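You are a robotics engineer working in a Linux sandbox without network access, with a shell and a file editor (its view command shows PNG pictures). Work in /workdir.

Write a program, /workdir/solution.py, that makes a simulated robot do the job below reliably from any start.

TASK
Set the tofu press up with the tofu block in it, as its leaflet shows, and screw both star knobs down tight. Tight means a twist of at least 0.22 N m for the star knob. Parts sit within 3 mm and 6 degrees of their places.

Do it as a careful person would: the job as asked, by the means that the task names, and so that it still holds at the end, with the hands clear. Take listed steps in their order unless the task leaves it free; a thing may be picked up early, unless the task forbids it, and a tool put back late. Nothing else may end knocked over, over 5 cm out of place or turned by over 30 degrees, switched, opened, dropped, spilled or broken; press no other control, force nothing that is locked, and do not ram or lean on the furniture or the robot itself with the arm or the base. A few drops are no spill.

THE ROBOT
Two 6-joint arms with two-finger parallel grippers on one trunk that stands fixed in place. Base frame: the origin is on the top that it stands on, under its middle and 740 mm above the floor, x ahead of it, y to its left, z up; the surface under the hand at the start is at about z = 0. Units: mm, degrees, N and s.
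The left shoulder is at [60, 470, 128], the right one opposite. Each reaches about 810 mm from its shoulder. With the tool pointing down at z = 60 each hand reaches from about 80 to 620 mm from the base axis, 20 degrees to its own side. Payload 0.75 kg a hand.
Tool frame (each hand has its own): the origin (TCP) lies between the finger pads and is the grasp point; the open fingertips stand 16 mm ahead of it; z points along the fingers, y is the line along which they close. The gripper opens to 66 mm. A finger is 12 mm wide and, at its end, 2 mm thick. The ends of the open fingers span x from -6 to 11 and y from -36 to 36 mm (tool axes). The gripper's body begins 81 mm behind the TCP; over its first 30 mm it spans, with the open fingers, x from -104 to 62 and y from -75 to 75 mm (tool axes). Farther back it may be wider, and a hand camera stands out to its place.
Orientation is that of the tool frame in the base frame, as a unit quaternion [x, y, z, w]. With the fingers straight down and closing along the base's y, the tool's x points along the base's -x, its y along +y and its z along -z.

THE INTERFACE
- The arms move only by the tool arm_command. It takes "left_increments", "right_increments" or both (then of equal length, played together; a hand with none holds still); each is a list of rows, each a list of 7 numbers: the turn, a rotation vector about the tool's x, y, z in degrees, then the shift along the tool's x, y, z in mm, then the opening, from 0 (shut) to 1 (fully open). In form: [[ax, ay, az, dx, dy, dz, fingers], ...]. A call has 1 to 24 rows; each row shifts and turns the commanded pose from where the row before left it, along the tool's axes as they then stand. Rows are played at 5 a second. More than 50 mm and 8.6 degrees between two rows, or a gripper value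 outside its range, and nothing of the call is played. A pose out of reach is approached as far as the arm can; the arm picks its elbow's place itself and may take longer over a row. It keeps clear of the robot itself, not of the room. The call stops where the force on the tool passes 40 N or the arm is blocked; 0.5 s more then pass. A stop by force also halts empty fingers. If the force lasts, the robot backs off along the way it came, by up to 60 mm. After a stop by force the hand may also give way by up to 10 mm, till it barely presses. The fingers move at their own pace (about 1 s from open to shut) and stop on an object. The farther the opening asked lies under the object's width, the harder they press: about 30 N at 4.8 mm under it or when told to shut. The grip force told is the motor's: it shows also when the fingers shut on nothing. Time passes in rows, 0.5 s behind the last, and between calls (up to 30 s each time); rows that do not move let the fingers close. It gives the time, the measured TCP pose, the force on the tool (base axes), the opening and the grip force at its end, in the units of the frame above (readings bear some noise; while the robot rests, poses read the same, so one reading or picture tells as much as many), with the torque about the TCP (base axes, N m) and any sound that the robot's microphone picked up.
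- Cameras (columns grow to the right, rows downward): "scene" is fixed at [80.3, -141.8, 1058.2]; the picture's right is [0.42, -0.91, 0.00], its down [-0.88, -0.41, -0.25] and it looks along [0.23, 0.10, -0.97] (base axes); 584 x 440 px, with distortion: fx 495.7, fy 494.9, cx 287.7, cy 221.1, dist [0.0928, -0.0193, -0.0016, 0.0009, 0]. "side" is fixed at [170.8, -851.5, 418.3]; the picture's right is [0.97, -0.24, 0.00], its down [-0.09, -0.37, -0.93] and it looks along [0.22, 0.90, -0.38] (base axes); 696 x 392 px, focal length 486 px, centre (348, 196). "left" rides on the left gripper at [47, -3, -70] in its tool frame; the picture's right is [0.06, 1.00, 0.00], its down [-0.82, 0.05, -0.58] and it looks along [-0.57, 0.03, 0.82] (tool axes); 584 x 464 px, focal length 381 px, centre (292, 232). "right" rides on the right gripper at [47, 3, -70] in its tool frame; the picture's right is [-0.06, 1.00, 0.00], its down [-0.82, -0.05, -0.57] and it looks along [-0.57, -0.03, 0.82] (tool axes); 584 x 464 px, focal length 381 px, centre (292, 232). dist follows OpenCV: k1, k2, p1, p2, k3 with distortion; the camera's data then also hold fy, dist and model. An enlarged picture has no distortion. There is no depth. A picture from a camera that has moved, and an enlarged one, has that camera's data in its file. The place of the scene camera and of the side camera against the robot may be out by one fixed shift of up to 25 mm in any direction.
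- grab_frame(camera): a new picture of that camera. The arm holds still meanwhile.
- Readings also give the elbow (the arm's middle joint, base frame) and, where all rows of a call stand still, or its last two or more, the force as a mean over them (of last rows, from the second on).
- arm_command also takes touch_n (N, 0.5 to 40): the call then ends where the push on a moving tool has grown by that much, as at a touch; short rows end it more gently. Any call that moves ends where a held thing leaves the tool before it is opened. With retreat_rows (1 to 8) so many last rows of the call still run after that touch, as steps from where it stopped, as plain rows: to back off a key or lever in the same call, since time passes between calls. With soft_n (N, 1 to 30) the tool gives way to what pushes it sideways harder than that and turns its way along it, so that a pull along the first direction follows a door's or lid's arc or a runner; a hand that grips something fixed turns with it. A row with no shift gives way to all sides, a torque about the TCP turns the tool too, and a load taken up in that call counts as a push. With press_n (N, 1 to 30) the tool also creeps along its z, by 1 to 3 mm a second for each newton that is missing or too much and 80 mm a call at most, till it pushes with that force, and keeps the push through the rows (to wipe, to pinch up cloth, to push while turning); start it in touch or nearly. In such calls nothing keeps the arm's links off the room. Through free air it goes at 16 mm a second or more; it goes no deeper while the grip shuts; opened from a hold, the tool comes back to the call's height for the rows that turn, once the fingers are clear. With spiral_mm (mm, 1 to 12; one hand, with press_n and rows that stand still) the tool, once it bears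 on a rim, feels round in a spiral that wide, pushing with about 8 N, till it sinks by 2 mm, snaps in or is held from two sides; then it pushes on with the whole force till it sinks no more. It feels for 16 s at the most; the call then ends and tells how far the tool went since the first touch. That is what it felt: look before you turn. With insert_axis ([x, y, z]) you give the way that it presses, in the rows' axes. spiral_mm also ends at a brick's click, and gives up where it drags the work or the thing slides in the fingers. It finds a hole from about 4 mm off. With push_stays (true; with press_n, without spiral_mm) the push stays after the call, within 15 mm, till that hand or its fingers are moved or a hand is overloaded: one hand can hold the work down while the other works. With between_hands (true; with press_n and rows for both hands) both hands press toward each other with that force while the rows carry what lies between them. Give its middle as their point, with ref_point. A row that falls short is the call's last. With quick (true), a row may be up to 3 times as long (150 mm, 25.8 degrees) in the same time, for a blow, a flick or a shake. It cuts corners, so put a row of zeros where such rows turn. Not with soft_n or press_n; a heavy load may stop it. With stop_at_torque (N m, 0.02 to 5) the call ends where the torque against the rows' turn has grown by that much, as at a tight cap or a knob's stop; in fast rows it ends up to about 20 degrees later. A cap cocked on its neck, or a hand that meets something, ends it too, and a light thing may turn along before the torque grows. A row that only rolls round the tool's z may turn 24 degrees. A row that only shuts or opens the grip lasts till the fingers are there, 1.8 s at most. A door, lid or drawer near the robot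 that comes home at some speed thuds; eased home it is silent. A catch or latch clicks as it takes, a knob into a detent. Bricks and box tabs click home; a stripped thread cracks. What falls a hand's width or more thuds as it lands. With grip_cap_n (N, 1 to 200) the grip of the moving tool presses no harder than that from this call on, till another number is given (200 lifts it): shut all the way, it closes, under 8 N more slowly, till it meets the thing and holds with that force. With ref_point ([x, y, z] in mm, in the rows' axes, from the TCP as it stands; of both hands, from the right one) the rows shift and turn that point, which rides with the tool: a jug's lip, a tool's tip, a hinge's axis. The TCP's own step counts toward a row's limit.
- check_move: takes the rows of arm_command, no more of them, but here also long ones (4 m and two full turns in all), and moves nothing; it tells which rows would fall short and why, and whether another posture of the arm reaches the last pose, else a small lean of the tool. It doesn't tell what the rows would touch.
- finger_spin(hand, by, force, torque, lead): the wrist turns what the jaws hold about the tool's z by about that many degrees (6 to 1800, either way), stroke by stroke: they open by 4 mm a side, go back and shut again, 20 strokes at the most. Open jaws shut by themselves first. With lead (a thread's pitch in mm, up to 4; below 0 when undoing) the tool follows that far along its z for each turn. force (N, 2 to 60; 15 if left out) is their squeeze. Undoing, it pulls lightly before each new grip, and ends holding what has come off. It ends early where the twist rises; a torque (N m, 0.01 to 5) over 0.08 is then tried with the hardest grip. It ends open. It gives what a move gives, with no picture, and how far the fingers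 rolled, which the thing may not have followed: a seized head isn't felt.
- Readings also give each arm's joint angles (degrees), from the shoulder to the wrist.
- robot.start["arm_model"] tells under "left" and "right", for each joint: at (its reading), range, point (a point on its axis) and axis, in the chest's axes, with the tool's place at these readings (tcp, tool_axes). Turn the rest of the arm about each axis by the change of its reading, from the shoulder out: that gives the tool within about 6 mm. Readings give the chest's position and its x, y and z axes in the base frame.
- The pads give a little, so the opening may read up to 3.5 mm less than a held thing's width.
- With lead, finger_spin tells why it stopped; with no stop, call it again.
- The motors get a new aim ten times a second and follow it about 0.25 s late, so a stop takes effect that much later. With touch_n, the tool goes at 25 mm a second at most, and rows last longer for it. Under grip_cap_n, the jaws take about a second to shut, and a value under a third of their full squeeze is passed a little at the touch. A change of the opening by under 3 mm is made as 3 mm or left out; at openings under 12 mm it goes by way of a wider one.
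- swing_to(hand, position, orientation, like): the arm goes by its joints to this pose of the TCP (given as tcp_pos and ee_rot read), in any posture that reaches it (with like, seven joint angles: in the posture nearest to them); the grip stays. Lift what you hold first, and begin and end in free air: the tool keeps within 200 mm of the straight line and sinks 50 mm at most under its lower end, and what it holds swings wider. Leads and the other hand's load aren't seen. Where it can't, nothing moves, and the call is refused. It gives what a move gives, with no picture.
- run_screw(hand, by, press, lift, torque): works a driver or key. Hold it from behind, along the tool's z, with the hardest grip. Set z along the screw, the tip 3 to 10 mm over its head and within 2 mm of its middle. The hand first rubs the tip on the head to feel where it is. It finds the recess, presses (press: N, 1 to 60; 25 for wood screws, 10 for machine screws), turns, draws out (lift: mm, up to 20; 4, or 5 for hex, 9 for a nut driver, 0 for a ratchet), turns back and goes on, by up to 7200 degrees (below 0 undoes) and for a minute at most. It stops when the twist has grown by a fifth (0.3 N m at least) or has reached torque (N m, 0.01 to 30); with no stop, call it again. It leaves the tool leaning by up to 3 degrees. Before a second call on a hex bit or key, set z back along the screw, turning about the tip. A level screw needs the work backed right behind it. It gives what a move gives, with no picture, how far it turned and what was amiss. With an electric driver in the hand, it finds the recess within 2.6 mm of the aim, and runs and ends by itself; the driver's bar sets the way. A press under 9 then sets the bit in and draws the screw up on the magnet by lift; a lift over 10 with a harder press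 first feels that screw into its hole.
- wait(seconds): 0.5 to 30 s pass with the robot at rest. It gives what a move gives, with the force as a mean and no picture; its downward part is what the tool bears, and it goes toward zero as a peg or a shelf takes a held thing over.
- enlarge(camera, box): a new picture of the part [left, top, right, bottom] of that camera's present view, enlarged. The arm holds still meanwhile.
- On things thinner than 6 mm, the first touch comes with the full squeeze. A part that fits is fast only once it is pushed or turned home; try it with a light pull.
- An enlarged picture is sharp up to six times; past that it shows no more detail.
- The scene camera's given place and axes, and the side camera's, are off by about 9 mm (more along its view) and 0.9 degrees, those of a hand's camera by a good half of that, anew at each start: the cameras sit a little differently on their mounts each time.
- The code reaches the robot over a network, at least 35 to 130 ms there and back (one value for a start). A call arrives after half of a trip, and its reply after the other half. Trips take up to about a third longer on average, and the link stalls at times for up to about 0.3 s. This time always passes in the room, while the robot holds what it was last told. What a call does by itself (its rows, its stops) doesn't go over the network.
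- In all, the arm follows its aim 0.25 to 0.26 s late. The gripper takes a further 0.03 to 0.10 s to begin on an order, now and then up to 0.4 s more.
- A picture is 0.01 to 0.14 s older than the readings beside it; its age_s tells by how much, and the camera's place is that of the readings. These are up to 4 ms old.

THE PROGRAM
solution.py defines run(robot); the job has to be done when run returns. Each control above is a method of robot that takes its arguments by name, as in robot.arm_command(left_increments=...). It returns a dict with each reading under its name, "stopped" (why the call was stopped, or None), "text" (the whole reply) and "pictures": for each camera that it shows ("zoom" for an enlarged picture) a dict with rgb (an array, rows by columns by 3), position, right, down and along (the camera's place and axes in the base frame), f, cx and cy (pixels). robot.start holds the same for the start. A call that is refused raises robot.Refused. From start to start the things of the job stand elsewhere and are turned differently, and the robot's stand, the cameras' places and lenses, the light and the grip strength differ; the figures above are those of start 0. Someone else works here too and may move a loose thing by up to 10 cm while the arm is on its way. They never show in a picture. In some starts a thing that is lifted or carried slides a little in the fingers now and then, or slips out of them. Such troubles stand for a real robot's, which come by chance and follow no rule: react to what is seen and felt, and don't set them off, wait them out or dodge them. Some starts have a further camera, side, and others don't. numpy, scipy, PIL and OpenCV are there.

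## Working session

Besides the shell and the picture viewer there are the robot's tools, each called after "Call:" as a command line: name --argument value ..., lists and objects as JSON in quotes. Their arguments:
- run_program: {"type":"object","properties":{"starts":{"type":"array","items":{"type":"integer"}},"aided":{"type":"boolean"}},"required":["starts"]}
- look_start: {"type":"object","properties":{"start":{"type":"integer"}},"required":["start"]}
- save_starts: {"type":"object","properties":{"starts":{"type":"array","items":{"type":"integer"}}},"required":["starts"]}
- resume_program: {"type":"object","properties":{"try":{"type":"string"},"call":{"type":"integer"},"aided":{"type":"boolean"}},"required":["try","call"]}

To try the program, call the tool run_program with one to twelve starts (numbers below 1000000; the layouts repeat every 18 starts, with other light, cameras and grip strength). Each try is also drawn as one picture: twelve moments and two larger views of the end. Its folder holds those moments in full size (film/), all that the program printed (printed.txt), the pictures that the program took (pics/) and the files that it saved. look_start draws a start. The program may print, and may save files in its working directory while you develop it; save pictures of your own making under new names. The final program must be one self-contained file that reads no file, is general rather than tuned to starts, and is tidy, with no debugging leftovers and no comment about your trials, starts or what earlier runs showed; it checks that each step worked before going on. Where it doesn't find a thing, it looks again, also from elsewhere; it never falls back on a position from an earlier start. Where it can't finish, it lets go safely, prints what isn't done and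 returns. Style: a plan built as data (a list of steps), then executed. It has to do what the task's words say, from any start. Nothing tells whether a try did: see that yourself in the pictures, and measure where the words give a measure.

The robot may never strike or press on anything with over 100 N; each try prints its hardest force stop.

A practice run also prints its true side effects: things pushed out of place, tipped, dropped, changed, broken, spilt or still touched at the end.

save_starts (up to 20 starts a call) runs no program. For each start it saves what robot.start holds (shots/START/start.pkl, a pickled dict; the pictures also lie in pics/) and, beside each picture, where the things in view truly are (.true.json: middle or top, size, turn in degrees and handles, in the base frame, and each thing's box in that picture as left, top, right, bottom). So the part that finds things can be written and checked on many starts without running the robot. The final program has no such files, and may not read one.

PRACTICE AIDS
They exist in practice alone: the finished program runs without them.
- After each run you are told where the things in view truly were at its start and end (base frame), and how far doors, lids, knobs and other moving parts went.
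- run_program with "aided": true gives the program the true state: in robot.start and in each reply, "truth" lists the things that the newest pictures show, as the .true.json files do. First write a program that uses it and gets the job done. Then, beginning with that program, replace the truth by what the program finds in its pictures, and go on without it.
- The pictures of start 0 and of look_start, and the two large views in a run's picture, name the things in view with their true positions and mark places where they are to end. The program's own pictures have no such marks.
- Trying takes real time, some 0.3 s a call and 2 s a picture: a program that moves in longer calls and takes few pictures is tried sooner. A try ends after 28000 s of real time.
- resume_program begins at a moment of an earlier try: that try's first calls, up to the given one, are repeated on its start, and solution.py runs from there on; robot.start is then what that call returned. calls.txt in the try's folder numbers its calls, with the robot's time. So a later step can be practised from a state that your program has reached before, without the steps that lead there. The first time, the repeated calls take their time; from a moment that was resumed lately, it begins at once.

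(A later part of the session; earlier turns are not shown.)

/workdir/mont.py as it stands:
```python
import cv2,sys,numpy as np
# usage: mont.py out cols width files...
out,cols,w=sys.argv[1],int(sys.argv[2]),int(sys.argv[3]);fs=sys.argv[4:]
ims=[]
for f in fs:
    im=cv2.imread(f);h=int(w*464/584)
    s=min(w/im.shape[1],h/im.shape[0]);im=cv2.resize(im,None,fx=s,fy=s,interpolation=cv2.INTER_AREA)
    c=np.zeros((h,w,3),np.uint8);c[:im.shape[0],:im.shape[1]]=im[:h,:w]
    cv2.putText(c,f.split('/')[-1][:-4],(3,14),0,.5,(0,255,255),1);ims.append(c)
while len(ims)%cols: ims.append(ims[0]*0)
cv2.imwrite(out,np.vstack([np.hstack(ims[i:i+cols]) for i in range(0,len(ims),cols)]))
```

Call:
run_program --starts '[95,96,97,98,99,100,101,102,103,104,105,106]' --aided true

```text
start 95: the program ran to its end; ended at 1415 s after 1138 calls; force stops 0; side effects: none; picture: runs/073_start95/film.png
truly, at the start (base frame, mm): press base middle [404.0, -25.0, 66.0], turned 110.0 degrees; drip pan middle [390.0, 219.0, 11.0], turned -56.0 degrees; draining grid middle [152.0, 68.0, 19.0], turned 53.0 degrees; tofu block middle [251.0, 395.0, 25.0], turned -92.0 degrees; pressing board middle [544.0, -302.0, 17.0], turned -168.0 degrees; steel collar middle [282.0, -213.0, 4.0], turned -35.0 degrees; spacer sleeve middle [232.0, -147.0, 12.0], turned -4.0 degrees; steel collar middle [231.0, -61.0, 4.0], turned -114.0 degrees; spacer sleeve middle [393.0, -386.0, 12.0], turned 155.0 degrees; star knob middle [288.0, -327.0, 11.0], turned 100.0 degrees; star knob middle [363.0, -254.0, 11.0], turned -127.0 degrees; tofu press leaflet middle [626.0, 15.0, 133.0], turned -90.0 degrees; tofu dish middle [251.0, 395.0, 5.0], turned -92.0 degrees
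truly, at the end (base frame, mm): press base middle [402.0, -26.0, 66.0], turned 110.0 degrees; drip pan middle [401.0, -26.0, 31.0], turned -70.0 degrees; draining grid middle [402.0, -26.0, 43.0], turned 110.0 degrees; tofu block middle [401.0, -26.0, 53.0], turned -70.0 degrees; pressing board middle [401.0, -26.0, 91.0], turned -70.0 degrees; steel collar middle [371.0, 59.0, 92.0], turned -2.0 degrees; spacer sleeve middle [432.0, -109.0, 108.0], turned 1.0 degrees; steel collar middle [433.0, -110.0, 92.0], turned -143.0 degrees; spacer sleeve middle [371.0, 59.0, 108.0], turned -138.0 degrees; star knob middle [370.0, 59.0, 130.0], turned 153.0 degrees; star knob middle [433.0, -110.0, 130.0], turned -154.0 degrees; tofu dish middle [251.0, 395.0, 5.0], turned -92.0 degrees; salt pot middle [307.0, -790.0, 21.0], turned -90.0 degrees; juice glass middle [397.0, -790.0, 43.0], turned -90.0 degrees

start 96: the program ran to its end; ended at 1468 s after 1181 calls; force stops 0; side effects: none; picture: runs/073_start96/film.png
truly, at the start (base frame, mm): press base middle [297.0, -48.0, 66.0], turned -13.0 degrees; drip pan middle [397.0, 185.0, 11.0], turned -176.0 degrees; draining grid middle [200.0, 155.0, 19.0], turned -39.0 degrees; tofu block middle [339.0, 407.0, 25.0], turned -79.0 degrees; pressing board middle [427.0, -333.0, 17.0], turned -74.0 degrees; steel collar middle [530.0, -332.0, 4.0], turned -117.0 degrees; spacer sleeve middle [380.0, -169.0, 12.0], turned 85.0 degrees; steel collar middle [129.0, -114.0, 4.0], turned 4.0 degrees; spacer sleeve middle [188.0, -187.0, 12.0], turned -56.0 degrees; star knob middle [280.0, -272.0, 11.0], turned -69.0 degrees; star knob middle [217.0, -401.0, 11.0], turned -49.0 degrees; tofu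 press leaflet middle [620.0, 1.0, 133.0], turned -88.0 degrees
truly, at the end (base frame, mm): press base middle [297.0, -50.0, 66.0], turned -13.0 degrees; drip pan middle [297.0, -50.0, 31.0], turned 167.0 degrees; draining grid middle [296.0, -50.0, 43.0], turned 167.0 degrees; tofu block middle [297.0, -50.0, 53.0], turned -13.0 degrees; pressing board middle [298.0, -50.0, 91.0], turned 167.0 degrees; steel collar middle [385.0, -71.0, 92.0], turned -99.0 degrees; spacer sleeve middle [385.0, -71.0, 108.0], turned 81.0 degrees; steel collar middle [210.0, -30.0, 92.0], turned -8.0 degrees; spacer sleeve middle [210.0, -30.0, 108.0], turned -44.0 degrees; star knob middle [384.0, -71.0, 130.0], turned -55.0 degrees; star knob middle [209.0, -29.0, 130.0], turned 5.0 degrees; tofu dish middle [339.0, 407.0, 5.0], turned -79.0 degrees; juice glass middle [397.0, -840.0, 43.0], turned -90.0 degrees

start 97: the program ran to its end; ended at 1382 s after 1031 calls; force stops 0; side effects: none; picture: runs/073_start97/film.png
truly, at the start (base frame, mm): press base middle [174.0, 41.0, 66.0], turned -94.0 degrees; drip pan middle [273.0, 316.0, 11.0], turned -89.0 degrees; draining grid middle [39.0, 274.0, 19.0], turned -88.0 degrees; tofu block middle [296.0, 503.0, 25.0], turned -100.0 degrees; pressing board middle [321.0, -139.0, 17.0], turned -91.0 degrees; steel collar middle [196.0, -221.0, 4.0], turned -57.0 degrees; spacer sleeve middle [301.0, -321.0, 12.0], turned 109.0 degrees; steel collar middle [61.0, -90.0, 4.0], turned 163.0 degrees; spacer sleeve middle [291.0, 143.0, 12.0], turned 121.0 degrees; star knob middle [202.0, -405.0, 11.0], turned -18.0 degrees; star knob middle [421.0, -249.0, 11.0], turned -74.0 degrees; tofu press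 leaflet middle [527.0, 63.0, 133.0], turned -91.0 degrees
truly, at the end (base frame, mm): press base middle [174.0, 41.0, 66.0], turned -94.0 degrees; drip pan middle [174.0, 42.0, 31.0], turned -94.0 degrees; draining grid middle [174.0, 40.0, 43.0], turned -94.0 degrees; tofu block middle [174.0, 41.0, 53.0], turned 86.0 degrees; pressing board middle [174.0, 41.0, 91.0], turned -94.0 degrees; steel collar middle [180.0, 131.0, 92.0], turned -78.0 degrees; spacer sleeve middle [167.0, -48.0, 108.0], turned 143.0 degrees; steel collar middle [167.0, -48.0, 92.0], turned 157.0 degrees; spacer sleeve middle [180.0, 130.0, 108.0], turned 89.0 degrees; star knob middle [167.0, -48.0, 130.0], turned -5.0 degrees; star knob middle [180.0, 131.0, 130.0], turned -31.0 degrees; tofu dish middle [296.0, 503.0, 5.0], turned -100.0 degrees; juice glass middle [297.0, -740.0, 43.0], turned -90.0 degrees; salt pot middle [207.0, -740.0, 21.0], turned -90.0 degrees; oil cruet middle [317.0, -840.0, 46.0], turned -90.0 degrees

start 98: the program ran to its end; ended at 1301 s after 1006 calls; force stops 0; side effects: none; picture: runs/073_start98/film.png
truly, at the start (base frame, mm): press base middle [335.0, 62.0, 66.0], turned -86.0 degrees; drip pan middle [377.0, 301.0, 11.0], turned -54.0 degrees; draining grid middle [155.0, 258.0, 19.0], turned -3.0 degrees; tofu block middle [392.0, 486.0, 25.0], turned -91.0 degrees; pressing board middle [508.0, -257.0, 17.0], turned 179.0 degrees; steel collar middle [205.0, 135.0, 4.0], turned 21.0 degrees; spacer sleeve middle [276.0, -262.0, 12.0], turned -111.0 degrees; steel collar middle [185.0, 67.0, 4.0], turned 135.0 degrees; spacer sleeve middle [301.0, -164.0, 12.0], turned 85.0 degrees; star knob middle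 [182.0, -150.0, 11.0], turned -116.0 degrees; star knob middle [361.0, -134.0, 11.0], turned 137.0 degrees; tofu press leaflet middle [621.0, 33.0, 133.0], turned -87.0 degrees
truly, at the end (base frame, mm): press base middle [334.0, 62.0, 66.0], turned -86.0 degrees; drip pan middle [334.0, 62.0, 31.0], turned -86.0 degrees; draining grid middle [336.0, 63.0, 43.0], turned -85.0 degrees; tofu block middle [335.0, 61.0, 53.0], turned 94.0 degrees; pressing board middle [335.0, 61.0, 91.0], turned -86.0 degrees; steel collar middle [328.0, 151.0, 92.0], turned 15.0 degrees; spacer sleeve middle [329.0, 151.0, 108.0], turned -74.0 degrees; steel collar middle [341.0, -28.0, 92.0], turned 135.0 degrees; spacer sleeve middle [340.0, -27.0, 108.0], turned 78.0 degrees; star knob middle [328.0, 152.0, 130.0], turned -80.0 degrees; star knob middle [340.0, -28.0, 130.0], turned 118.0 degrees; tofu dish middle [392.0, 486.0, 5.0], turned -91.0 degrees; salt pot middle [307.0, -740.0, 21.0], turned -90.0 degrees; juice glass middle [397.0, -740.0, 43.0], turned -90.0 degrees

start 99: the program ran to its end; ended at 1398 s after 1064 calls; force stops 0; side effects: none; picture: runs/073_start99/film.png
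truly, at the start (base frame, mm): press base middle [333.0, 94.0, 66.0], turned 93.0 degrees; drip pan middle [342.0, 300.0, 11.0], turned -90.0 degrees; draining grid middle [116.0, 195.0, 19.0], turned 64.0 degrees; tofu block middle [273.0, 468.0, 25.0], turned -97.0 degrees; pressing board middle [360.0, -215.0, 17.0], turned -96.0 degrees; steel collar middle [14.0, -196.0, 4.0], turned 104.0 degrees; spacer sleeve middle [239.0, -118.0, 12.0], turned 136.0 degrees; steel collar middle [209.0, -61.0, 4.0], turned 87.0 degrees; spacer sleeve middle [127.0, 80.0, 12.0], turned -124.0 degrees; star knob middle [264.0, -401.0, 11.0], turned -154.0 degrees; star knob middle [223.0, -285.0, 11.0], turned 42.0 degrees; tofu press leaflet middle [533.0, 49.0, 133.0], turned -90.0 degrees; tofu dish middle [273.0, 468.0, 5.0], turned -97.0 degrees
truly, at the end (base frame, mm): press base middle [329.0, 93.0, 66.0], turned 91.0 degrees; drip pan middle [329.0, 92.0, 31.0], turned 91.0 degrees; draining grid middle [329.0, 93.0, 43.0], turned 91.0 degrees; tofu block middle [330.0, 92.0, 53.0], turned 92.0 degrees; pressing board middle [330.0, 93.0, 91.0], turned -89.0 degrees; steel collar middle [327.0, 182.0, 92.0], turned 102.0 degrees; spacer sleeve middle [327.0, 182.0, 108.0], turned 163.0 degrees; steel collar middle [331.0, 3.0, 92.0], turned 118.0 degrees; spacer sleeve middle [331.0, 4.0, 108.0], turned -127.0 degrees; star knob middle [331.0, 3.0, 130.0], turned -152.0 degrees; star knob middle [327.0, 183.0, 130.0], turned 103.0 degrees; tofu dish middle [273.0, 468.0, 5.0], turned -97.0 degrees; juice glass middle [297.0, -740.0, 43.0], turned -90.0 degrees; salt pot middle [207.0, -740.0, 21.0], turned -90.0 degrees; oil cruet middle [317.0, -840.0, 46.0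], turned -90.0 degrees; light switch rocker middle [633.0, 500.0, 453.0], turned to 7.0 degrees (shut -7.0, open 7.0)
truly, parts that move: light switch rocker turns from -7 (shut) to 7 (open) degrees: 7 at the start, 7 to 7 on the way, 7 at the end

start 100: the program ran to its end; ended at 1312 s after 990 calls; force stops 0; side effects: none; picture: runs/073_start100/film.png
truly, at the start (base frame, mm): press base middle [223.0, 10.0, 66.0], turned 76.0 degrees; drip pan middle [277.0, 260.0, 11.0], turned 179.0 degrees; draining grid middle [74.0, 250.0, 19.0], turned 145.0 degrees; tofu block middle [269.0, 453.0, 25.0], turned -120.0 degrees; pressing board middle [399.0, -330.0, 17.0], turned -12.0 degrees; steel collar middle [199.0, -269.0, 4.0], turned 71.0 degrees; spacer sleeve middle [168.0, -316.0, 12.0], turned 62.0 degrees; steel collar middle [33.0, -185.0, 4.0], turned -155.0 degrees; spacer sleeve middle [88.0, -115.0, 12.0], turned 42.0 degrees; star knob middle [355.0, -88.0, 11.0], turned 87.0 degrees; star knob middle [206.0, -454.0, 11.0], turned 139.0 degrees; tofu dish middle [269.0, 453.0, 5.0], turned -120.0 degrees
truly, at the end (base frame, mm): press base middle [223.0, 11.0, 66.0], turned 77.0 degrees; drip pan middle [223.0, 11.0, 31.0], turned 77.0 degrees; draining grid middle [223.0, 11.0, 43.0], turned 77.0 degrees; tofu block middle [221.0, 10.0, 53.0], turned 77.0 degrees; pressing board middle [223.0, 12.0, 91.0], turned 77.0 degrees; steel collar middle [202.0, -76.0, 92.0], turned 100.0 degrees; spacer sleeve middle [202.0, -76.0, 108.0], turned 49.0 degrees; steel collar middle [243.0, 98.0, 92.0], turned 149.0 degrees; spacer sleeve middle [244.0, 98.0, 108.0], turned 33.0 degrees; star knob middle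 [243.0, 98.0, 130.0], turned 59.0 degrees; star knob middle [202.0, -77.0, 130.0], turned 145.0 degrees; tofu dish middle [269.0, 453.0, 5.0], turned -120.0 degrees; juice glass middle [297.0, -790.0, 43.0], turned -90.0 degrees; salt pot middle [207.0, -790.0, 21.0], turned -90.0 degrees

start 101: the program ran to its end; ended at 1430 s after 1116 calls; force stops 0; side effects: none; picture: runs/073_start101/film.png
truly, at the start (base frame, mm): press base middle [254.0, 87.0, 66.0], turned 98.0 degrees; drip pan middle [439.0, 309.0, 11.0], turned 91.0 degrees; draining grid middle [237.0, 286.0, 19.0], turned 180.0 degrees; tofu block middle [320.0, 487.0, 25.0], turned -102.0 degrees; pressing board middle [435.0, -205.0, 17.0], turned -94.0 degrees; steel collar middle [121.0, -14.0, 4.0], turned -79.0 degrees; spacer sleeve middle [423.0, 170.0, 12.0], turned -65.0 degrees; steel collar middle [239.0, -76.0, 4.0], turned 72.0 degrees; spacer sleeve middle [255.0, -203.0, 12.0], turned 39.0 degrees; star knob middle [325.0, -291.0, 11.0], turned 112.0 degrees; star knob middle [425.0, 45.0, 11.0], turned 177.0 degrees; tofu press leaflet middle [624.0, 93.0, 133.0], turned -92.0 degrees; tofu dish middle [320.0, 487.0, 5.0], turned -102.0 degrees
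truly, at the end (base frame, mm): press base middle [254.0, 87.0, 66.0], turned 97.0 degrees; drip pan middle [255.0, 86.0, 31.0], turned 98.0 degrees; draining grid middle [254.0, 87.0, 43.0], turned 97.0 degrees; tofu block middle [255.0, 87.0, 53.0], turned 98.0 degrees; pressing board middle [254.0, 86.0, 91.0], turned -82.0 degrees; steel collar middle [242.0, 175.0, 92.0], turned -92.0 degrees; spacer sleeve middle [242.0, 175.0, 108.0], turned -92.0 degrees; steel collar middle [266.0, -3.0, 92.0], turned 31.0 degrees; spacer sleeve middle [265.0, -2.0, 108.0], turned 48.0 degrees; star knob middle [266.0, -2.0, 130.0], turned 121.0 degrees; star knob middle [242.0, 176.0, 130.0], turned 130.0 degrees; tofu dish middle [320.0, 487.0, 5.0], turned -102.0 degrees; juice glass middle [397.0, -740.0, 43.0], turned -90.0 degrees; pepper shaker middle [237.0, -840.0, 31.0], turned -90.0 degrees
truly, parts that move: light switch rocker turns from -7 (shut) to 7 (open) degrees: 7 at the start, 7 to 7 on the way, 7 at the end

start 102: the program ran to its end; ended at 1641 s after 1362 calls; force stops 0; side effects: none; picture: runs/073_start102/film.png
truly, at the start (base frame, mm): press base middle [373.0, -27.0, 66.0], turned 179.0 degrees; drip pan middle [408.0, 230.0, 11.0], turned -15.0 degrees; draining grid middle [163.0, 209.0, 19.0], turned -108.0 degrees; tofu block middle [248.0, 422.0, 25.0], turned -90.0 degrees; pressing board middle [258.0, -328.0, 17.0], turned 55.0 degrees; steel collar middle [423.0, -317.0, 4.0], turned 90.0 degrees; spacer sleeve middle [180.0, 64.0, 12.0], turned 35.0 degrees; steel collar middle [430.0, -173.0, 4.0], turned 19.0 degrees; spacer sleeve middle [230.0, -3.0, 12.0], turned -105.0 degrees; star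 knob middle [164.0, -16.0, 11.0], turned 110.0 degrees; star knob middle [214.0, -110.0, 11.0], turned -126.0 degrees; tofu press leaflet middle [622.0, 105.0, 133.0], turned -87.0 degrees; tofu dish middle [248.0, 422.0, 5.0], turned -90.0 degrees
truly, at the end (base frame, mm): press base middle [377.0, -40.0, 66.0], turned 173.0 degrees; drip pan middle [377.0, -39.0, 31.0], turned -7.0 degrees; draining grid middle [377.0, -40.0, 43.0], turned 173.0 degrees; tofu block middle [377.0, -39.0, 53.0], turned 173.0 degrees; pressing board middle [376.0, -40.0, 91.0], turned -7.0 degrees; steel collar middle [287.0, -28.0, 92.0], turned 123.0 degrees; spacer sleeve middle [465.0, -52.0, 108.0], turned 21.0 degrees; steel collar middle [465.0, -51.0, 92.0], turned -24.0 degrees; spacer sleeve middle [287.0, -29.0, 108.0], turned -157.0 degrees; star knob middle [466.0, -51.0, 130.0], turned 62.0 degrees; star knob middle [288.0, -28.0, 130.0], turned -76.0 degrees; tofu dish middle [248.0, 422.0, 5.0], turned -90.0 degrees; juice glass middle [397.0, -790.0, 43.0], turned -90.0 degrees

start 103: the program ran to its end; ended at 1272 s after 1040 calls; force stops 0; side effects: none; picture: runs/073_start103/film.png
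truly, at the start (base frame, mm): press base middle [286.0, 25.0, 66.0], turned -7.0 degrees; drip pan middle [382.0, 229.0, 11.0], turned -120.0 degrees; draining grid middle [229.0, 364.0, 19.0], turned 81.0 degrees; tofu block middle [379.0, 446.0, 25.0], turned -80.0 degrees; pressing board middle [526.0, -348.0, 17.0], turned 168.0 degrees; steel collar middle [327.0, -389.0, 4.0], turned 176.0 degrees; spacer sleeve middle [209.0, -262.0, 12.0], turned 149.0 degrees; steel collar middle [122.0, -252.0, 4.0], turned 111.0 degrees; spacer sleeve middle [185.0, -176.0, 12.0], turned 20.0 degrees; star knob middle [283.0, -156.0, 11.0], turned -25.0 degrees; star knob middle [376.0, -225.0, 11.0], turned -11.0 degrees; tofu press leaflet middle [600.0, 92.0, 133.0], turned -91.0 degrees; tofu dish middle [379.0, 446.0, 5.0], turned -80.0 degrees
truly, at the end (base frame, mm): press base middle [288.0, 30.0, 66.0], turned -3.0 degrees; drip pan middle [288.0, 30.0, 31.0], turned -3.0 degrees; draining grid middle [288.0, 30.0, 43.0], turned 177.0 degrees; tofu block middle [289.0, 31.0, 53.0], turned -3.0 degrees; pressing board middle [289.0, 31.0, 91.0], turned 177.0 degrees; steel collar middle [378.0, 26.0, 92.0], turned -103.0 degrees; spacer sleeve middle [199.0, 35.0, 108.0], turned -177.0 degrees; steel collar middle [199.0, 35.0, 92.0], turned 111.0 degrees; spacer sleeve middle [377.0, 25.0, 108.0], turned -44.0 degrees; star knob middle [199.0, 35.0, 130.0], turned -4.0 degrees; star knob middle [378.0, 25.0, 130.0], turned 58.0 degrees; tofu dish middle [379.0, 446.0, 5.0], turned -80.0 degrees; salt pot middle [307.0, -790.0, 21.0], turned -90.0 degrees; juice glass middle [397.0, -790.0, 43.0], turned -90.0 degrees

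start 104: the program ran to its end; ended at 1523 s after 1272 calls; force stops 0; side effects: none; picture: runs/073_start104/film.png
truly, at the start (base frame, mm): press base middle [331.0, 53.0, 66.0], turned -87.0 degrees; drip pan middle [146.0, 156.0, 11.0], turned -132.0 degrees; draining grid middle [369.0, 273.0, 19.0], turned -29.0 degrees; tofu block middle [416.0, 472.0, 25.0], turned -127.0 degrees; pressing board middle [554.0, -283.0, 17.0], turned 18.0 degrees; steel collar middle [177.0, -8.0, 4.0], turned -172.0 degrees; spacer sleeve middle [96.0, -45.0, 12.0], turned 72.0 degrees; steel collar middle [59.0, -333.0, 4.0], turned 157.0 degrees; spacer sleeve middle [97.0, 10.0, 12.0], turned -100.0 degrees; star knob middle [214.0, -335.0, 11.0], turned -103.0 degrees; star knob middle [285.0, -298.0, 11.0], turned 52.0 degrees; tofu press leaflet middle [576.0, 65.0, 133.0], turned -90.0 degrees; tofu dish middle [416.0, 472.0, 5.0], turned -127.0 degrees
truly, at the end (base frame, mm): press base middle [331.0, 53.0, 66.0], turned -87.0 degrees; drip pan middle [330.0, 54.0, 31.0], turned -87.0 degrees; draining grid middle [331.0, 53.0, 43.0], turned -87.0 degrees; tofu block middle [330.0, 54.0, 53.0], turned 94.0 degrees; pressing board middle [330.0, 54.0, 91.0], turned 93.0 degrees; steel collar middle [336.0, -36.0, 92.0], turned -167.0 degrees; spacer sleeve middle [336.0, -36.0, 108.0], turned 30.0 degrees; steel collar middle [325.0, 143.0, 92.0], turned 175.0 degrees; spacer sleeve middle [325.0, 143.0, 108.0], turned -5.0 degrees; star knob middle [326.0, 143.0, 130.0], turned -54.0 degrees; star knob middle [336.0, -37.0, 130.0], turned 60.0 degrees; salt pot middle [257.0, -740.0, 21.0], turned -90.0 degrees; tofu dish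 middle [416.0, 472.0, 5.0], turned -127.0 degrees; juice glass middle [347.0, -740.0, 43.0], turned -90.0 degrees; pepper shaker middle [187.0, -840.0, 31.0], turned -90.0 degrees; oil cruet middle [367.0, -840.0, 46.0], turned -90.0 degrees
truly, parts that move: light switch rocker turns from -7 (shut) to 7 (open) degrees: 7 at the start, 7 to 7 on the way, 7 at the end

start 105: the program ran to its end; ended at 81 s after 78 calls; force stops 0; side effects: tp pan is still touched; picture: runs/073_start105/film.png
truly, at the start (base frame, mm): press base middle [319.0, 90.0, 66.0], turned -89.0 degrees; drip pan middle [414.0, 319.0, 11.0], turned -85.0 degrees; draining grid middle [121.0, 135.0, 19.0], turned 8.0 degrees; tofu block middle [217.0, 375.0, 25.0], turned -122.0 degrees; pressing board middle [388.0, -184.0, 17.0], turned -75.0 degrees; steel collar middle [246.0, -88.0, 4.0], turned -36.0 degrees; spacer sleeve middle [430.0, 93.0, 12.0], turned -82.0 degrees; steel collar middle [121.0, -182.0, 4.0], turned 171.0 degrees; spacer sleeve middle [166.0, 22.0, 12.0], turned -71.0 degrees; star knob middle [198.0, -206.0, 11.0], turned -5.0 degrees; star knob middle [295.0, -342.0, 11.0], turned 140.0 degrees; tofu press leaflet middle [569.0, 10.0, 133.0], turned -90.0 degrees; tofu dish middle [217.0, 375.0, 5.0], turned -122.0 degrees
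truly, at the end (base frame, mm): press base middle [319.0, 90.0, 66.0], turned -89.0 degrees; drip pan middle [408.0, 320.0, 40.0], turned -86.0 degrees; draining grid middle [121.0, 135.0, 19.0], turned 8.0 degrees; tofu block middle [217.0, 375.0, 25.0], turned -122.0 degrees; pressing board middle [388.0, -184.0, 17.0], turned -75.0 degrees; steel collar middle [246.0, -88.0, 4.0], turned -36.0 degrees; spacer sleeve middle [430.0, 93.0, 12.0], turned -82.0 degrees; steel collar middle [121.0, -182.0, 4.0], turned 171.0 degrees; spacer sleeve middle [166.0, 22.0, 12.0], turned -71.0 degrees; star knob middle [198.0, -206.0, 11.0], turned -5.0 degrees; star knob middle [295.0, -342.0, 11.0], turned 140.0 degrees; tofu dish middle [217.0, 375.0, 5.0], turned -122.0 degrees; salt pot middle [257.0, -740.0, 21.0], turned -90.0 degrees; tofu press leaflet middle [569.0, 10.0, 133.0], turned -90.0 degrees; oil cruet middle [367.0, -840.0, 46.0], turned -90.0 degrees
truly, parts that move: light switch rocker turns from -7 (shut) to 7 (open) degrees: 7 at the start, 7 to 7 on the way, 7 at the end

start 106: the program ran to its end; ended at 1610 s after 1288 calls; force stops 0; side effects: none; picture: runs/073_start106/film.png
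truly, at the start (base frame, mm): press base middle [241.0, 85.0, 66.0], turned -2.0 degrees; drip pan middle [327.0, 327.0, 11.0], turned -110.0 degrees; draining grid middle [41.0, 269.0, 19.0], turned -89.0 degrees; tofu block middle [225.0, 506.0, 25.0], turned -95.0 degrees; pressing board middle [322.0, -228.0, 17.0], turned -92.0 degrees; steel collar middle [84.0, -66.0, 4.0], turned 81.0 degrees; spacer sleeve middle [219.0, -195.0, 12.0], turned 67.0 degrees; steel collar middle [483.0, -279.0, 4.0], turned 70.0 degrees; spacer sleeve middle [313.0, -37.0, 12.0], turned 122.0 degrees; star knob middle [172.0, -141.0, 11.0], turned -152.0 degrees; star knob middle [28.0, -267.0, 11.0], turned 97.0 degrees; tofu press leaflet middle [520.0, 42.0, 133.0], turned -89.0 degrees
truly, at the end (base frame, mm): press base middle [241.0, 86.0, 66.0], turned -1.0 degrees; drip pan middle [241.0, 87.0, 31.0], turned -1.0 degrees; draining grid middle [241.0, 86.0, 43.0], turned -2.0 degrees; tofu block middle [243.0, 86.0, 53.0], turned 179.0 degrees; pressing board middle [241.0, 85.0, 91.0], turned -1.0 degrees; steel collar middle [330.0, 83.0, 92.0], turned -138.0 degrees; spacer sleeve middle [151.0, 89.0, 108.0], turned 116.0 degrees; steel collar middle [151.0, 88.0, 92.0], turned 110.0 degrees; spacer sleeve middle [330.0, 84.0, 108.0], turned 142.0 degrees; star knob middle [331.0, 84.0, 130.0], turned -115.0 degrees; star knob middle [151.0, 89.0, 130.0], turned 11.0 degrees; tofu dish middle [225.0, 505.0, 5.0], turned -95.0 degrees; juice glass middle [297.0, -740.0, 43.0], turned -90.0 degrees; salt pot middle [207.0, -740.0, 21.0], turned -90.0 degrees; oil cruet middle [317.0, -840.0, 46.0], turned -90.0 degrees; pepper shaker middle [137.0, -840.0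, 31.0], turned -90.0 degrees
truly, parts that move: light switch rocker turns from -7 (shut) to 7 (open) degrees: 7 at the start, 7 to 7 on the way, 7 at the end
```

```bash
cd /workdir && python3 ev.py 073; for k in "drip" "draining" "tofu"; do grep -h "CONFIRM $k" runs/073_*/fits.txt | sed 's/.*\] \[//; s/\]//' | awk '{printf "(%.1f %.1f) ",$1,$2}'; echo; done
```

```text
073_start95 DONE calls 1135 home 0 felt 1 | 1:drip pan does not sit right
073_start96 DONE calls 1178 home 0 felt 0 | 13:board catches on a rod
073_start97 DONE calls 1028 home 0 felt 3 | 9:star knob is not where it was
073_start98 DONE [grid 2.2 dz0.4 y1 t0] calls 1003 home 0 felt 0 | 
073_start99 DONE calls 1061 home 0 felt 0 | 1:drip pan is not where it was
073_start100 DONE [block 2.2 dz0.4 y0 t0] calls 987 home 0 felt 0 | 
073_start101 DONE calls 1113 home 0 felt 0 | 2:draining grid slipped out of fingers; 3:tofu block slipped out of fingers
073_start102 DONE calls 1359 home 0 felt 1 | 13:star knob is not tight on its seat
073_start103 DONE calls 1037 home 0 felt 1 | 
073_start104 DONE calls 1269 home 0 felt 0 | 6:steel collar is not where it was; 14:board catches on a rod
073_start105 CRASH [pan 246.6 dz9.0 y3 t2] [grid 203.0 dz-23.6 y83 t0] [block 302.7 dz-27.6 y33 t0] [board 282.6 dz-73.6 y14 t0] [collar 115.4 dz-87.6 y0 t0] [sleeve 142.3 dz-95.6 y0 t0] [collar 270.1 dz-87.6 y0 t0] [sleeve 156.1 dz-95.6 y0 t0] [knob 239.7 dz-119.3 y0 t0] [knob 343.0 dz-119.3 y0 t0] calls 61 home 0 felt 0 | 1:drip pan sits awkwardly in fingers
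    File "solution.py", line 2113, in recover / self.clear_hands() / File "solution.py", line 2107, in clear_hands / self.unload(arm) / File "solution.py", line 1655, in unload / _, spot = cheapest((self.best_landing(arm, part, arm.grip, inverse(part.local), spot, LIFT)[0], spot) / TypeError: cannot unpack non-iterable NoneType object
073_start106 DONE calls 1285 home 0 felt 0 | 13:star knob is not where it was; 13:star knob is not where it was; 13:star knob is not where it was; 13:star knob is not where it was
(0.7 -0.7) (0.6 0.5) (-1.1 0.5) (-0.8 0.4) (0.5 -0.6) (-0.0 0.9) (2.9 -0.0) (0.3 -0.8) (0.0 0.4) (-0.3 0.3) (-0.6 -1.0) (0.3 0.0) 
(0.1 -0.9) (-0.1 0.1) (0.2 0.3) (-0.1 -0.4) (0.5 -0.1) (-0.8 0.4) (0.9 0.3) (-0.3 0.4) (-0.8 -0.8) (-0.6 1.1) (0.1 0.1) 
(-0.9 0.8) (-0.1 0.8) (-0.3 1.3) (-0.4 1.9) (0.1 -1.3) (0.8 0.6) (0.2 -1.1) (0.5 0.7) (0.3 -0.2) (0.3 0.5) (-0.0 0.4) 
```

```bash
cd /workdir && sed -n '/== 1 /,$p' runs/073_start105/fits.txt | sed 's/  */ /g' | cut -c1-150; ./mv 073_start105 62 80 150 | cut -d'|' -f1; sed -n '/== 13 /,/== 14/p' runs/073_start106/fits.txt | grep -v "base ok\|board ok\|NOTE" | sed 's/  */ /g' | cut -c1-150 | head -40
```

```text
# == 1 put the drip pan into the frame call 61 cpu 13
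fit028 left drip pan ok sh 0.83 n 356 sur 0.3 rot [-0.02 -0.05 -0.28] pos [ 0. -0.3 0.61] TRUE-est [-9. 7. -1.] tilt 0
# hold drip pan left 2.13 [38. 50.5 8.5] 180.0 lean 0 
fit029 left drip pan ok sh 1.00 n 179 sur 0.4 rot [ 0.02 -0.04 -0.04] pos [-0.63 0.68 0.16] TRUE-est [-8. 6. -0.] tilt 0
# grip drip pan 2.1 200 [-38.24 50.91 23.75] [ 0.7 -0.5 4.8]
fit030 left drip pan ok sh 0.87 n 111 sur 11.7 rot [ 6.36 1.16 -0.45] pos [-0.11 1.15 -0.71] TRUE-est [-8. 6. 1.] tilt 2
# load [-37.11 50.48 24.55] 7.4 2.1
# Setback: the drip pan sits awkwardly in the fingers
62 l 16 d [30.5 -189.5 -73.2] -> [403.9 422.9 217.] F [-2.8 0.1 -1.] gap 65.9 
65 l 6 d [-39.9 -59.9 -156.4] -> [366.4 355. 65.8] F [1.1 -0.5 1.3] gap 65.9 
66 l 1 d [-3.4 2.4 -2.7] -> [364.3 357.4 63.6] F [-0.2 0.4 0.7] gap 65.9 
68 l 3 d [0. 0. 0.] -> [363.2 357.5 62.5] F [0.3 -0.3 0.6] gap 25.3 
69 l 2 d [-0.9 0.2 -16.4] -> [362.2 357.6 47.8] F [-0.2 -0.6 1.6] gap 25.3 
70 l 2 d [0.1 -0.1 -9.2] -> [361.7 356.7 37.6] F [0.2 -0.9 0.8] gap 25.3 
71 l 1 d [0.4 0.7 -5.] -> [361.8 357.3 32.7] F [0. -0.2 2.] gap 25.3 
72 l 1 d [0.3 0.1 -4.1] -> [361.6 357.6 28.] F [-0.4 -0.9 1.6] gap 25.3 
73 l 1 d [0.5 -0.3 -2.3] -> [363.9 357.1 26.6] F [0.3 -0.9 1.4] gap 25.3 
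74 l 1 d [-1.8 0.2 -1.9] -> [361.6 357.9 24.4] F [1.2 -0.3 1.5] gap 25.3 
75 l 3 d [0. 0. 0.] ['grip_cap_n'] -> [361.6 358. 23.8] F [0.7 -0.5 4.8] gap 2.1 
76 l 6 d [1.6 0.3 39.9] -> [357. 360.3 53.5] F [0.7 0.2 -3.5] gap 2.1 
# == 13 screw the first knob tight call 956 cpu 80
# team left 6.8
# stroke left 180.0 lean -0.0
fit295 left star knob BAD sh 0.53 n 202 sur 7.8 rot [ 0.72 -0.1 0.3 ] pos [ 0.68 1.06 -1.56] TRUE-est [-1. 2. 1.] tilt 0
fit296 left star knob BAD sh 0.47 n 203 sur 14.2 rot [ -0.89 0.16 -24.82] pos [ 0.78 2.1 -3.28] TRUE-est [-1. 0. 3.] tilt 0
fit297 left star knob BAD sh 0.48 n 201 sur 13.4 rot [-0.9 0.06 23.07] pos [ 0.92 1.99 -3.32] TRUE-est [-1. 0. 3.] tilt 0
# Setback: the star knob is not where it was
# team left 6.8
# stroke left 180.0 lean -0.0
fit319 left star knob BAD sh 0.47 n 204 sur 10.4 rot [-0.94 0.18 -0.92] pos [ 1.09 1.85 -3.2 ] TRUE-est [-2. 0. 3.] tilt 0
fit320 left star knob BAD sh 0.47 n 204 sur 15.0 rot [ -0.97 0.27 -24.86] pos [ 1.02 1.92 -3.2 ] TRUE-est [-2. 0. 3.] tilt 0
fit321 left star knob BAD sh 0.46 n 204 sur 14.2 rot [-0.98 0.13 23.01] pos [ 1.18 1.81 -3.23] TRUE-est [-2. 0. 3.] tilt 0
# Setback: the star knob is not where it was
# team left 6.8
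# stroke left 180.0 lean -0.0
fit341 left star knob BAD sh 0.47 n 203 sur 8.8 rot [-0.89 0.19 -0.97] pos [ 1.12 1.52 -3.18] TRUE-est [-2. 0. 3.] tilt 0
fit342 left star knob BAD sh 0.49 n 203 sur 13.2 rot [ -0.86 0.26 -24.92] pos [ 1.06 1.61 -3.18] TRUE-est [-2. 0. 3.] tilt 0
fit343 left star knob BAD sh 0.48 n 203 sur 12.4 rot [-0.86 0.17 22.96] pos [ 1.2 1.48 -3.21] TRUE-est [-2. 0. 3.] tilt 0
# Setback: the star knob is not where it was
# team left 6.8
# stroke left 180.0 lean -0.0
fit365 left star knob BAD sh 0.46 n 204 sur 8.8 rot [-0.83 0.21 -0.93] pos [ 1.4 1.22 -3.07] TRUE-est [-2. 0. 2.] tilt 0
fit366 left star knob BAD sh 0.47 n 204 sur 13.3 rot [ -0.86 0.29 -24.92] pos [ 1.34 1.3 -3.07] TRUE-est [-2. 0. 2.] tilt 0
fit367 left star knob BAD sh 0.48 n 205 sur 12.8 rot [-0.9 0.14 23.02] pos [ 1.48 1.15 -3.1 ] TRUE-est [-2. 0. 2.] tilt 0
# Setback: the star knob is not where it was
# team left 6.8
# stroke left 180.0 lean -0.0
fit391 left star knob BAD sh 0.50 n 202 sur 8.2 rot [-0.76 0.33 -0.85] pos [ 1.33 1.24 -2.83] TRUE-est [-2. 0. 2.] tilt 0
fit392 left star knob ok sh 0.63 n 203 sur 10.3 rot [ 1.27 -0.24 -23.75] pos [ 1.29 0.34 -1.04] TRUE-est [-1. 2. 0.] tilt 0
fit394 left star knob ok sh 0.74 n 235 sur 5.3 rot [-0.48 0.32 0.01] pos [-0.37 -0.5 1.21] TRUE-est [-1. 2. -1.] tilt 0
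# turned 180 False -0.03 other 3.2 113.2 z 120.7 base [240.58 84.65] -1.3 boa67 sle89 sle89 kno120 kno122
fit396 left star knob ok sh 0.78 n 246 sur 1.9 rot [-0.7 0.07 0.42] pos [ 0.44 -0.34 0.62] TRUE-est [-0. 2. -2.] tilt 0
# pull 35.5 -0.06
# pull 35.5 -0.29
# pull 35.5 -0.28
# pull 35.5 -0.31
# pull 35.5 -0.33
# pull 35.5 -0.31
# pull 35.5 -0.32
# pull 35.5 -0.33
```

```bash
cd /workdir && python3 mont.py tmp/m.png 3 560 runs/073_start105/fit029.jpg runs/073_start105/fit030.jpg runs/073_start106/fit295.jpg runs/073_start106/fit319.jpg runs/073_start106/fit392.jpg runs/073_start106/fit394.jpg; sed -n '/== 13 /,/== 14/p' runs/073_start106/fits.txt | grep -B4 "fit295\|fit319" | cut -c1-150;  ./kt 073_start102 150 | sed -n '/== 13/,/== 14/p' | cut -c1-190 | grep -v "^press"
```

```text
fit293 left pressing board ok sh 0.89 n 161 sur 0.1 rot [-0.03 -0.01  0.02] pos [-0.11  0.05 -0.76] TRUE-est [-0.  2. -0.] tilt 0
#   NOTE press [3.05 3.81] [ 1.14  0.37 -2.72] [-0.5  0.7  3.8] [ 0.6 -1.6] boa70 sle92 sle92 kno121 kno122
# stroke left 180.0 lean -0.0
fit294 left pressing board ok sh 0.97 n 88 sur 0.6 rot [-0.12  0.03  0.01] pos [-0.3  -0.71 -0.71] TRUE-est [ 0.  3. -2.] tilt 0
fit295 left star knob BAD sh 0.53 n 202 sur 7.8 rot [ 0.72 -0.1   0.3 ] pos [ 0.68  1.06 -1.56] TRUE-est [-1.  2.  1.] tilt 0
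--
fit317 left pressing board ok sh 0.88 n 163 sur 0.2 rot [-0.07  0.01 -0.03] pos [-0.09  0.1  -1.07] TRUE-est [-0.  3. -0.] tilt 0
#   NOTE press [3.19 3.85] [ 0.48  1.23 -3.92] [-1.2 -0.5  2.8] [ 0.76 -1.78] boa70 sle92 sle92 kno121 kno122
# stroke left 180.0 lean -0.0
fit318 left pressing board ok sh 0.93 n 90 sur 0.3 rot [-0.04  0.    0.21] pos [ 0.21 -0.38 -0.36] TRUE-est [-0.  3. -1.] tilt 0
fit319 left star knob BAD sh 0.47 n 204 sur 10.4 rot [-0.94  0.18 -0.92] pos [ 1.09  1.85 -3.2 ] TRUE-est [-2.  0.  3.] tilt 0
# == 13 screw the first knob tight call 1003 cpu 90
# stroke right 72.0 lean 29.99
after [-5.34 1.04 -0.51] [3.1 0.2 -0.5]  T72 F 0.01  o2.8 z121.0 [377.63 -32.8] -4.1 boa68 kno121 kno121 open [-9.88 4.26 0.24] [-2.6 -3.2 -1.]
after [-5.08 1.78 -0.55] [-3. -5.5 -5.]  T73 F 0.05  o4.6 z120.9 [378. -33.24] -4.1 boa67 kno121 kno121 open [-4.38 3.62 2.49] [-1.7 -3.3 -1.4]
after [-5.57 1.73 -0.39] [1.1 -0.7 -0.3]  T73 F 0.04  o4.3 z120.8 [377.75 -33.15] -4.1 boa67 kno120 kno121 open [-8.07 3.95 -0.28] [-2.4 -2.2 -1.9]
after [-4.61 2.15 -0.72] [-0.9 -3.8 -5.7]  T73 F 0.08  o3.9 z120.5 [377.6 -32.95] -4.1 boa67 kno120 kno121 open [-6.74 4.55 2.33] [-2. -2.9 -1.2]
after [-3.18 1.24 -0.83] [0.3 0.8 1.6] stopped in row 10 (right hand): the torque grew by the amount asked; the commanded pose is now the measured one (35.5 -0.08)(35.5 -0.05)(35.5 -0.17)(35
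(37.1 -0.14)(37.0 -0.21)(36.8 -0.14)(36.6 -0.15)(36.6 -0.14)(36.6 -0.13)(36.6 -0.12)(36.6 -0.13)tight F 118.73 boa74 kno120 kno121
# Setback: the star knob is not tight on its seat
# stroke right -108.0 lean 24.00
T-108  -0.03  o0.2 z118.9 [378.59 -32.94] -4.8 boa74 kno120 kno121 open [5.33 -4.48 0.4] [-6.3 -4.9 -1.5]
T-108  -0.05  o-0.7 z119.3 [378.4 -33.17] -4.8 boa74 kno121 kno121 open [8.64 -5.66 10.57] [-4.2 -2.7 -2.7]
T-108  -0.07  o0.0 z119.5 [378.57 -35.03] -5.3 boa74 kno121 kno121 open [6.08 -7.49 6.72] [-2.5 -2.4 -1.2]
# stroke right 72.0 lean 24.00
after [-3.43 1.24 -0.43] [-1.2 -4.7 -7.6]  T72 F 0.04  o3.6 z120.7 [378.05 -36.93] -7.2 boa68 kno121 kno121 open [-6.82 6.23 1.67] [-1.6 -2.5 -2.]
after [-2.84 1.23 -0.81] [-0.8 -2. -7.6]  T72 F 0.03  o3.6 z120.5 [378.33 -37.52] -7.1 boa67 kno120 kno121 open [-3.64 2.39 -0.58] [-0.2 -1.3 0.]
after [-4.41 1.72 -0.7] [-0.3 -2. -6.9]  T72 F 0.04  o3.8 z120.4 [378.31 -37.66] -7.1 boa67 kno120 kno121 open [-6.93 3.93 1.19] [-1.7 -2.3 -0.8]
after [-2.89 1.5 -0.35] [-1.2 -2.2 -7.5]  T73 F 0.06  o5.0 z120.6 [378.42 -37.94] -7.2 boa67 kno120 kno121 open [-3.19 2.17 0.19] [-0.8 -1.3 -0.3]
after [-1.24 0.04 -0.08] [-1.5 0. -0.1] stopped in row 4 (right hand): the torque grew by the amount asked; the commanded pose is now the measured one (35.4 -0.1)(35.4 -0.17)(35.4 -0.15)(35.
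(35.8 -0.28)(35.8 -0.42)(36.2 -0.48)tight True 119.78 boa74 kno120 kno121
# == 14 screw the second knob tight call 1271 cpu 115
```

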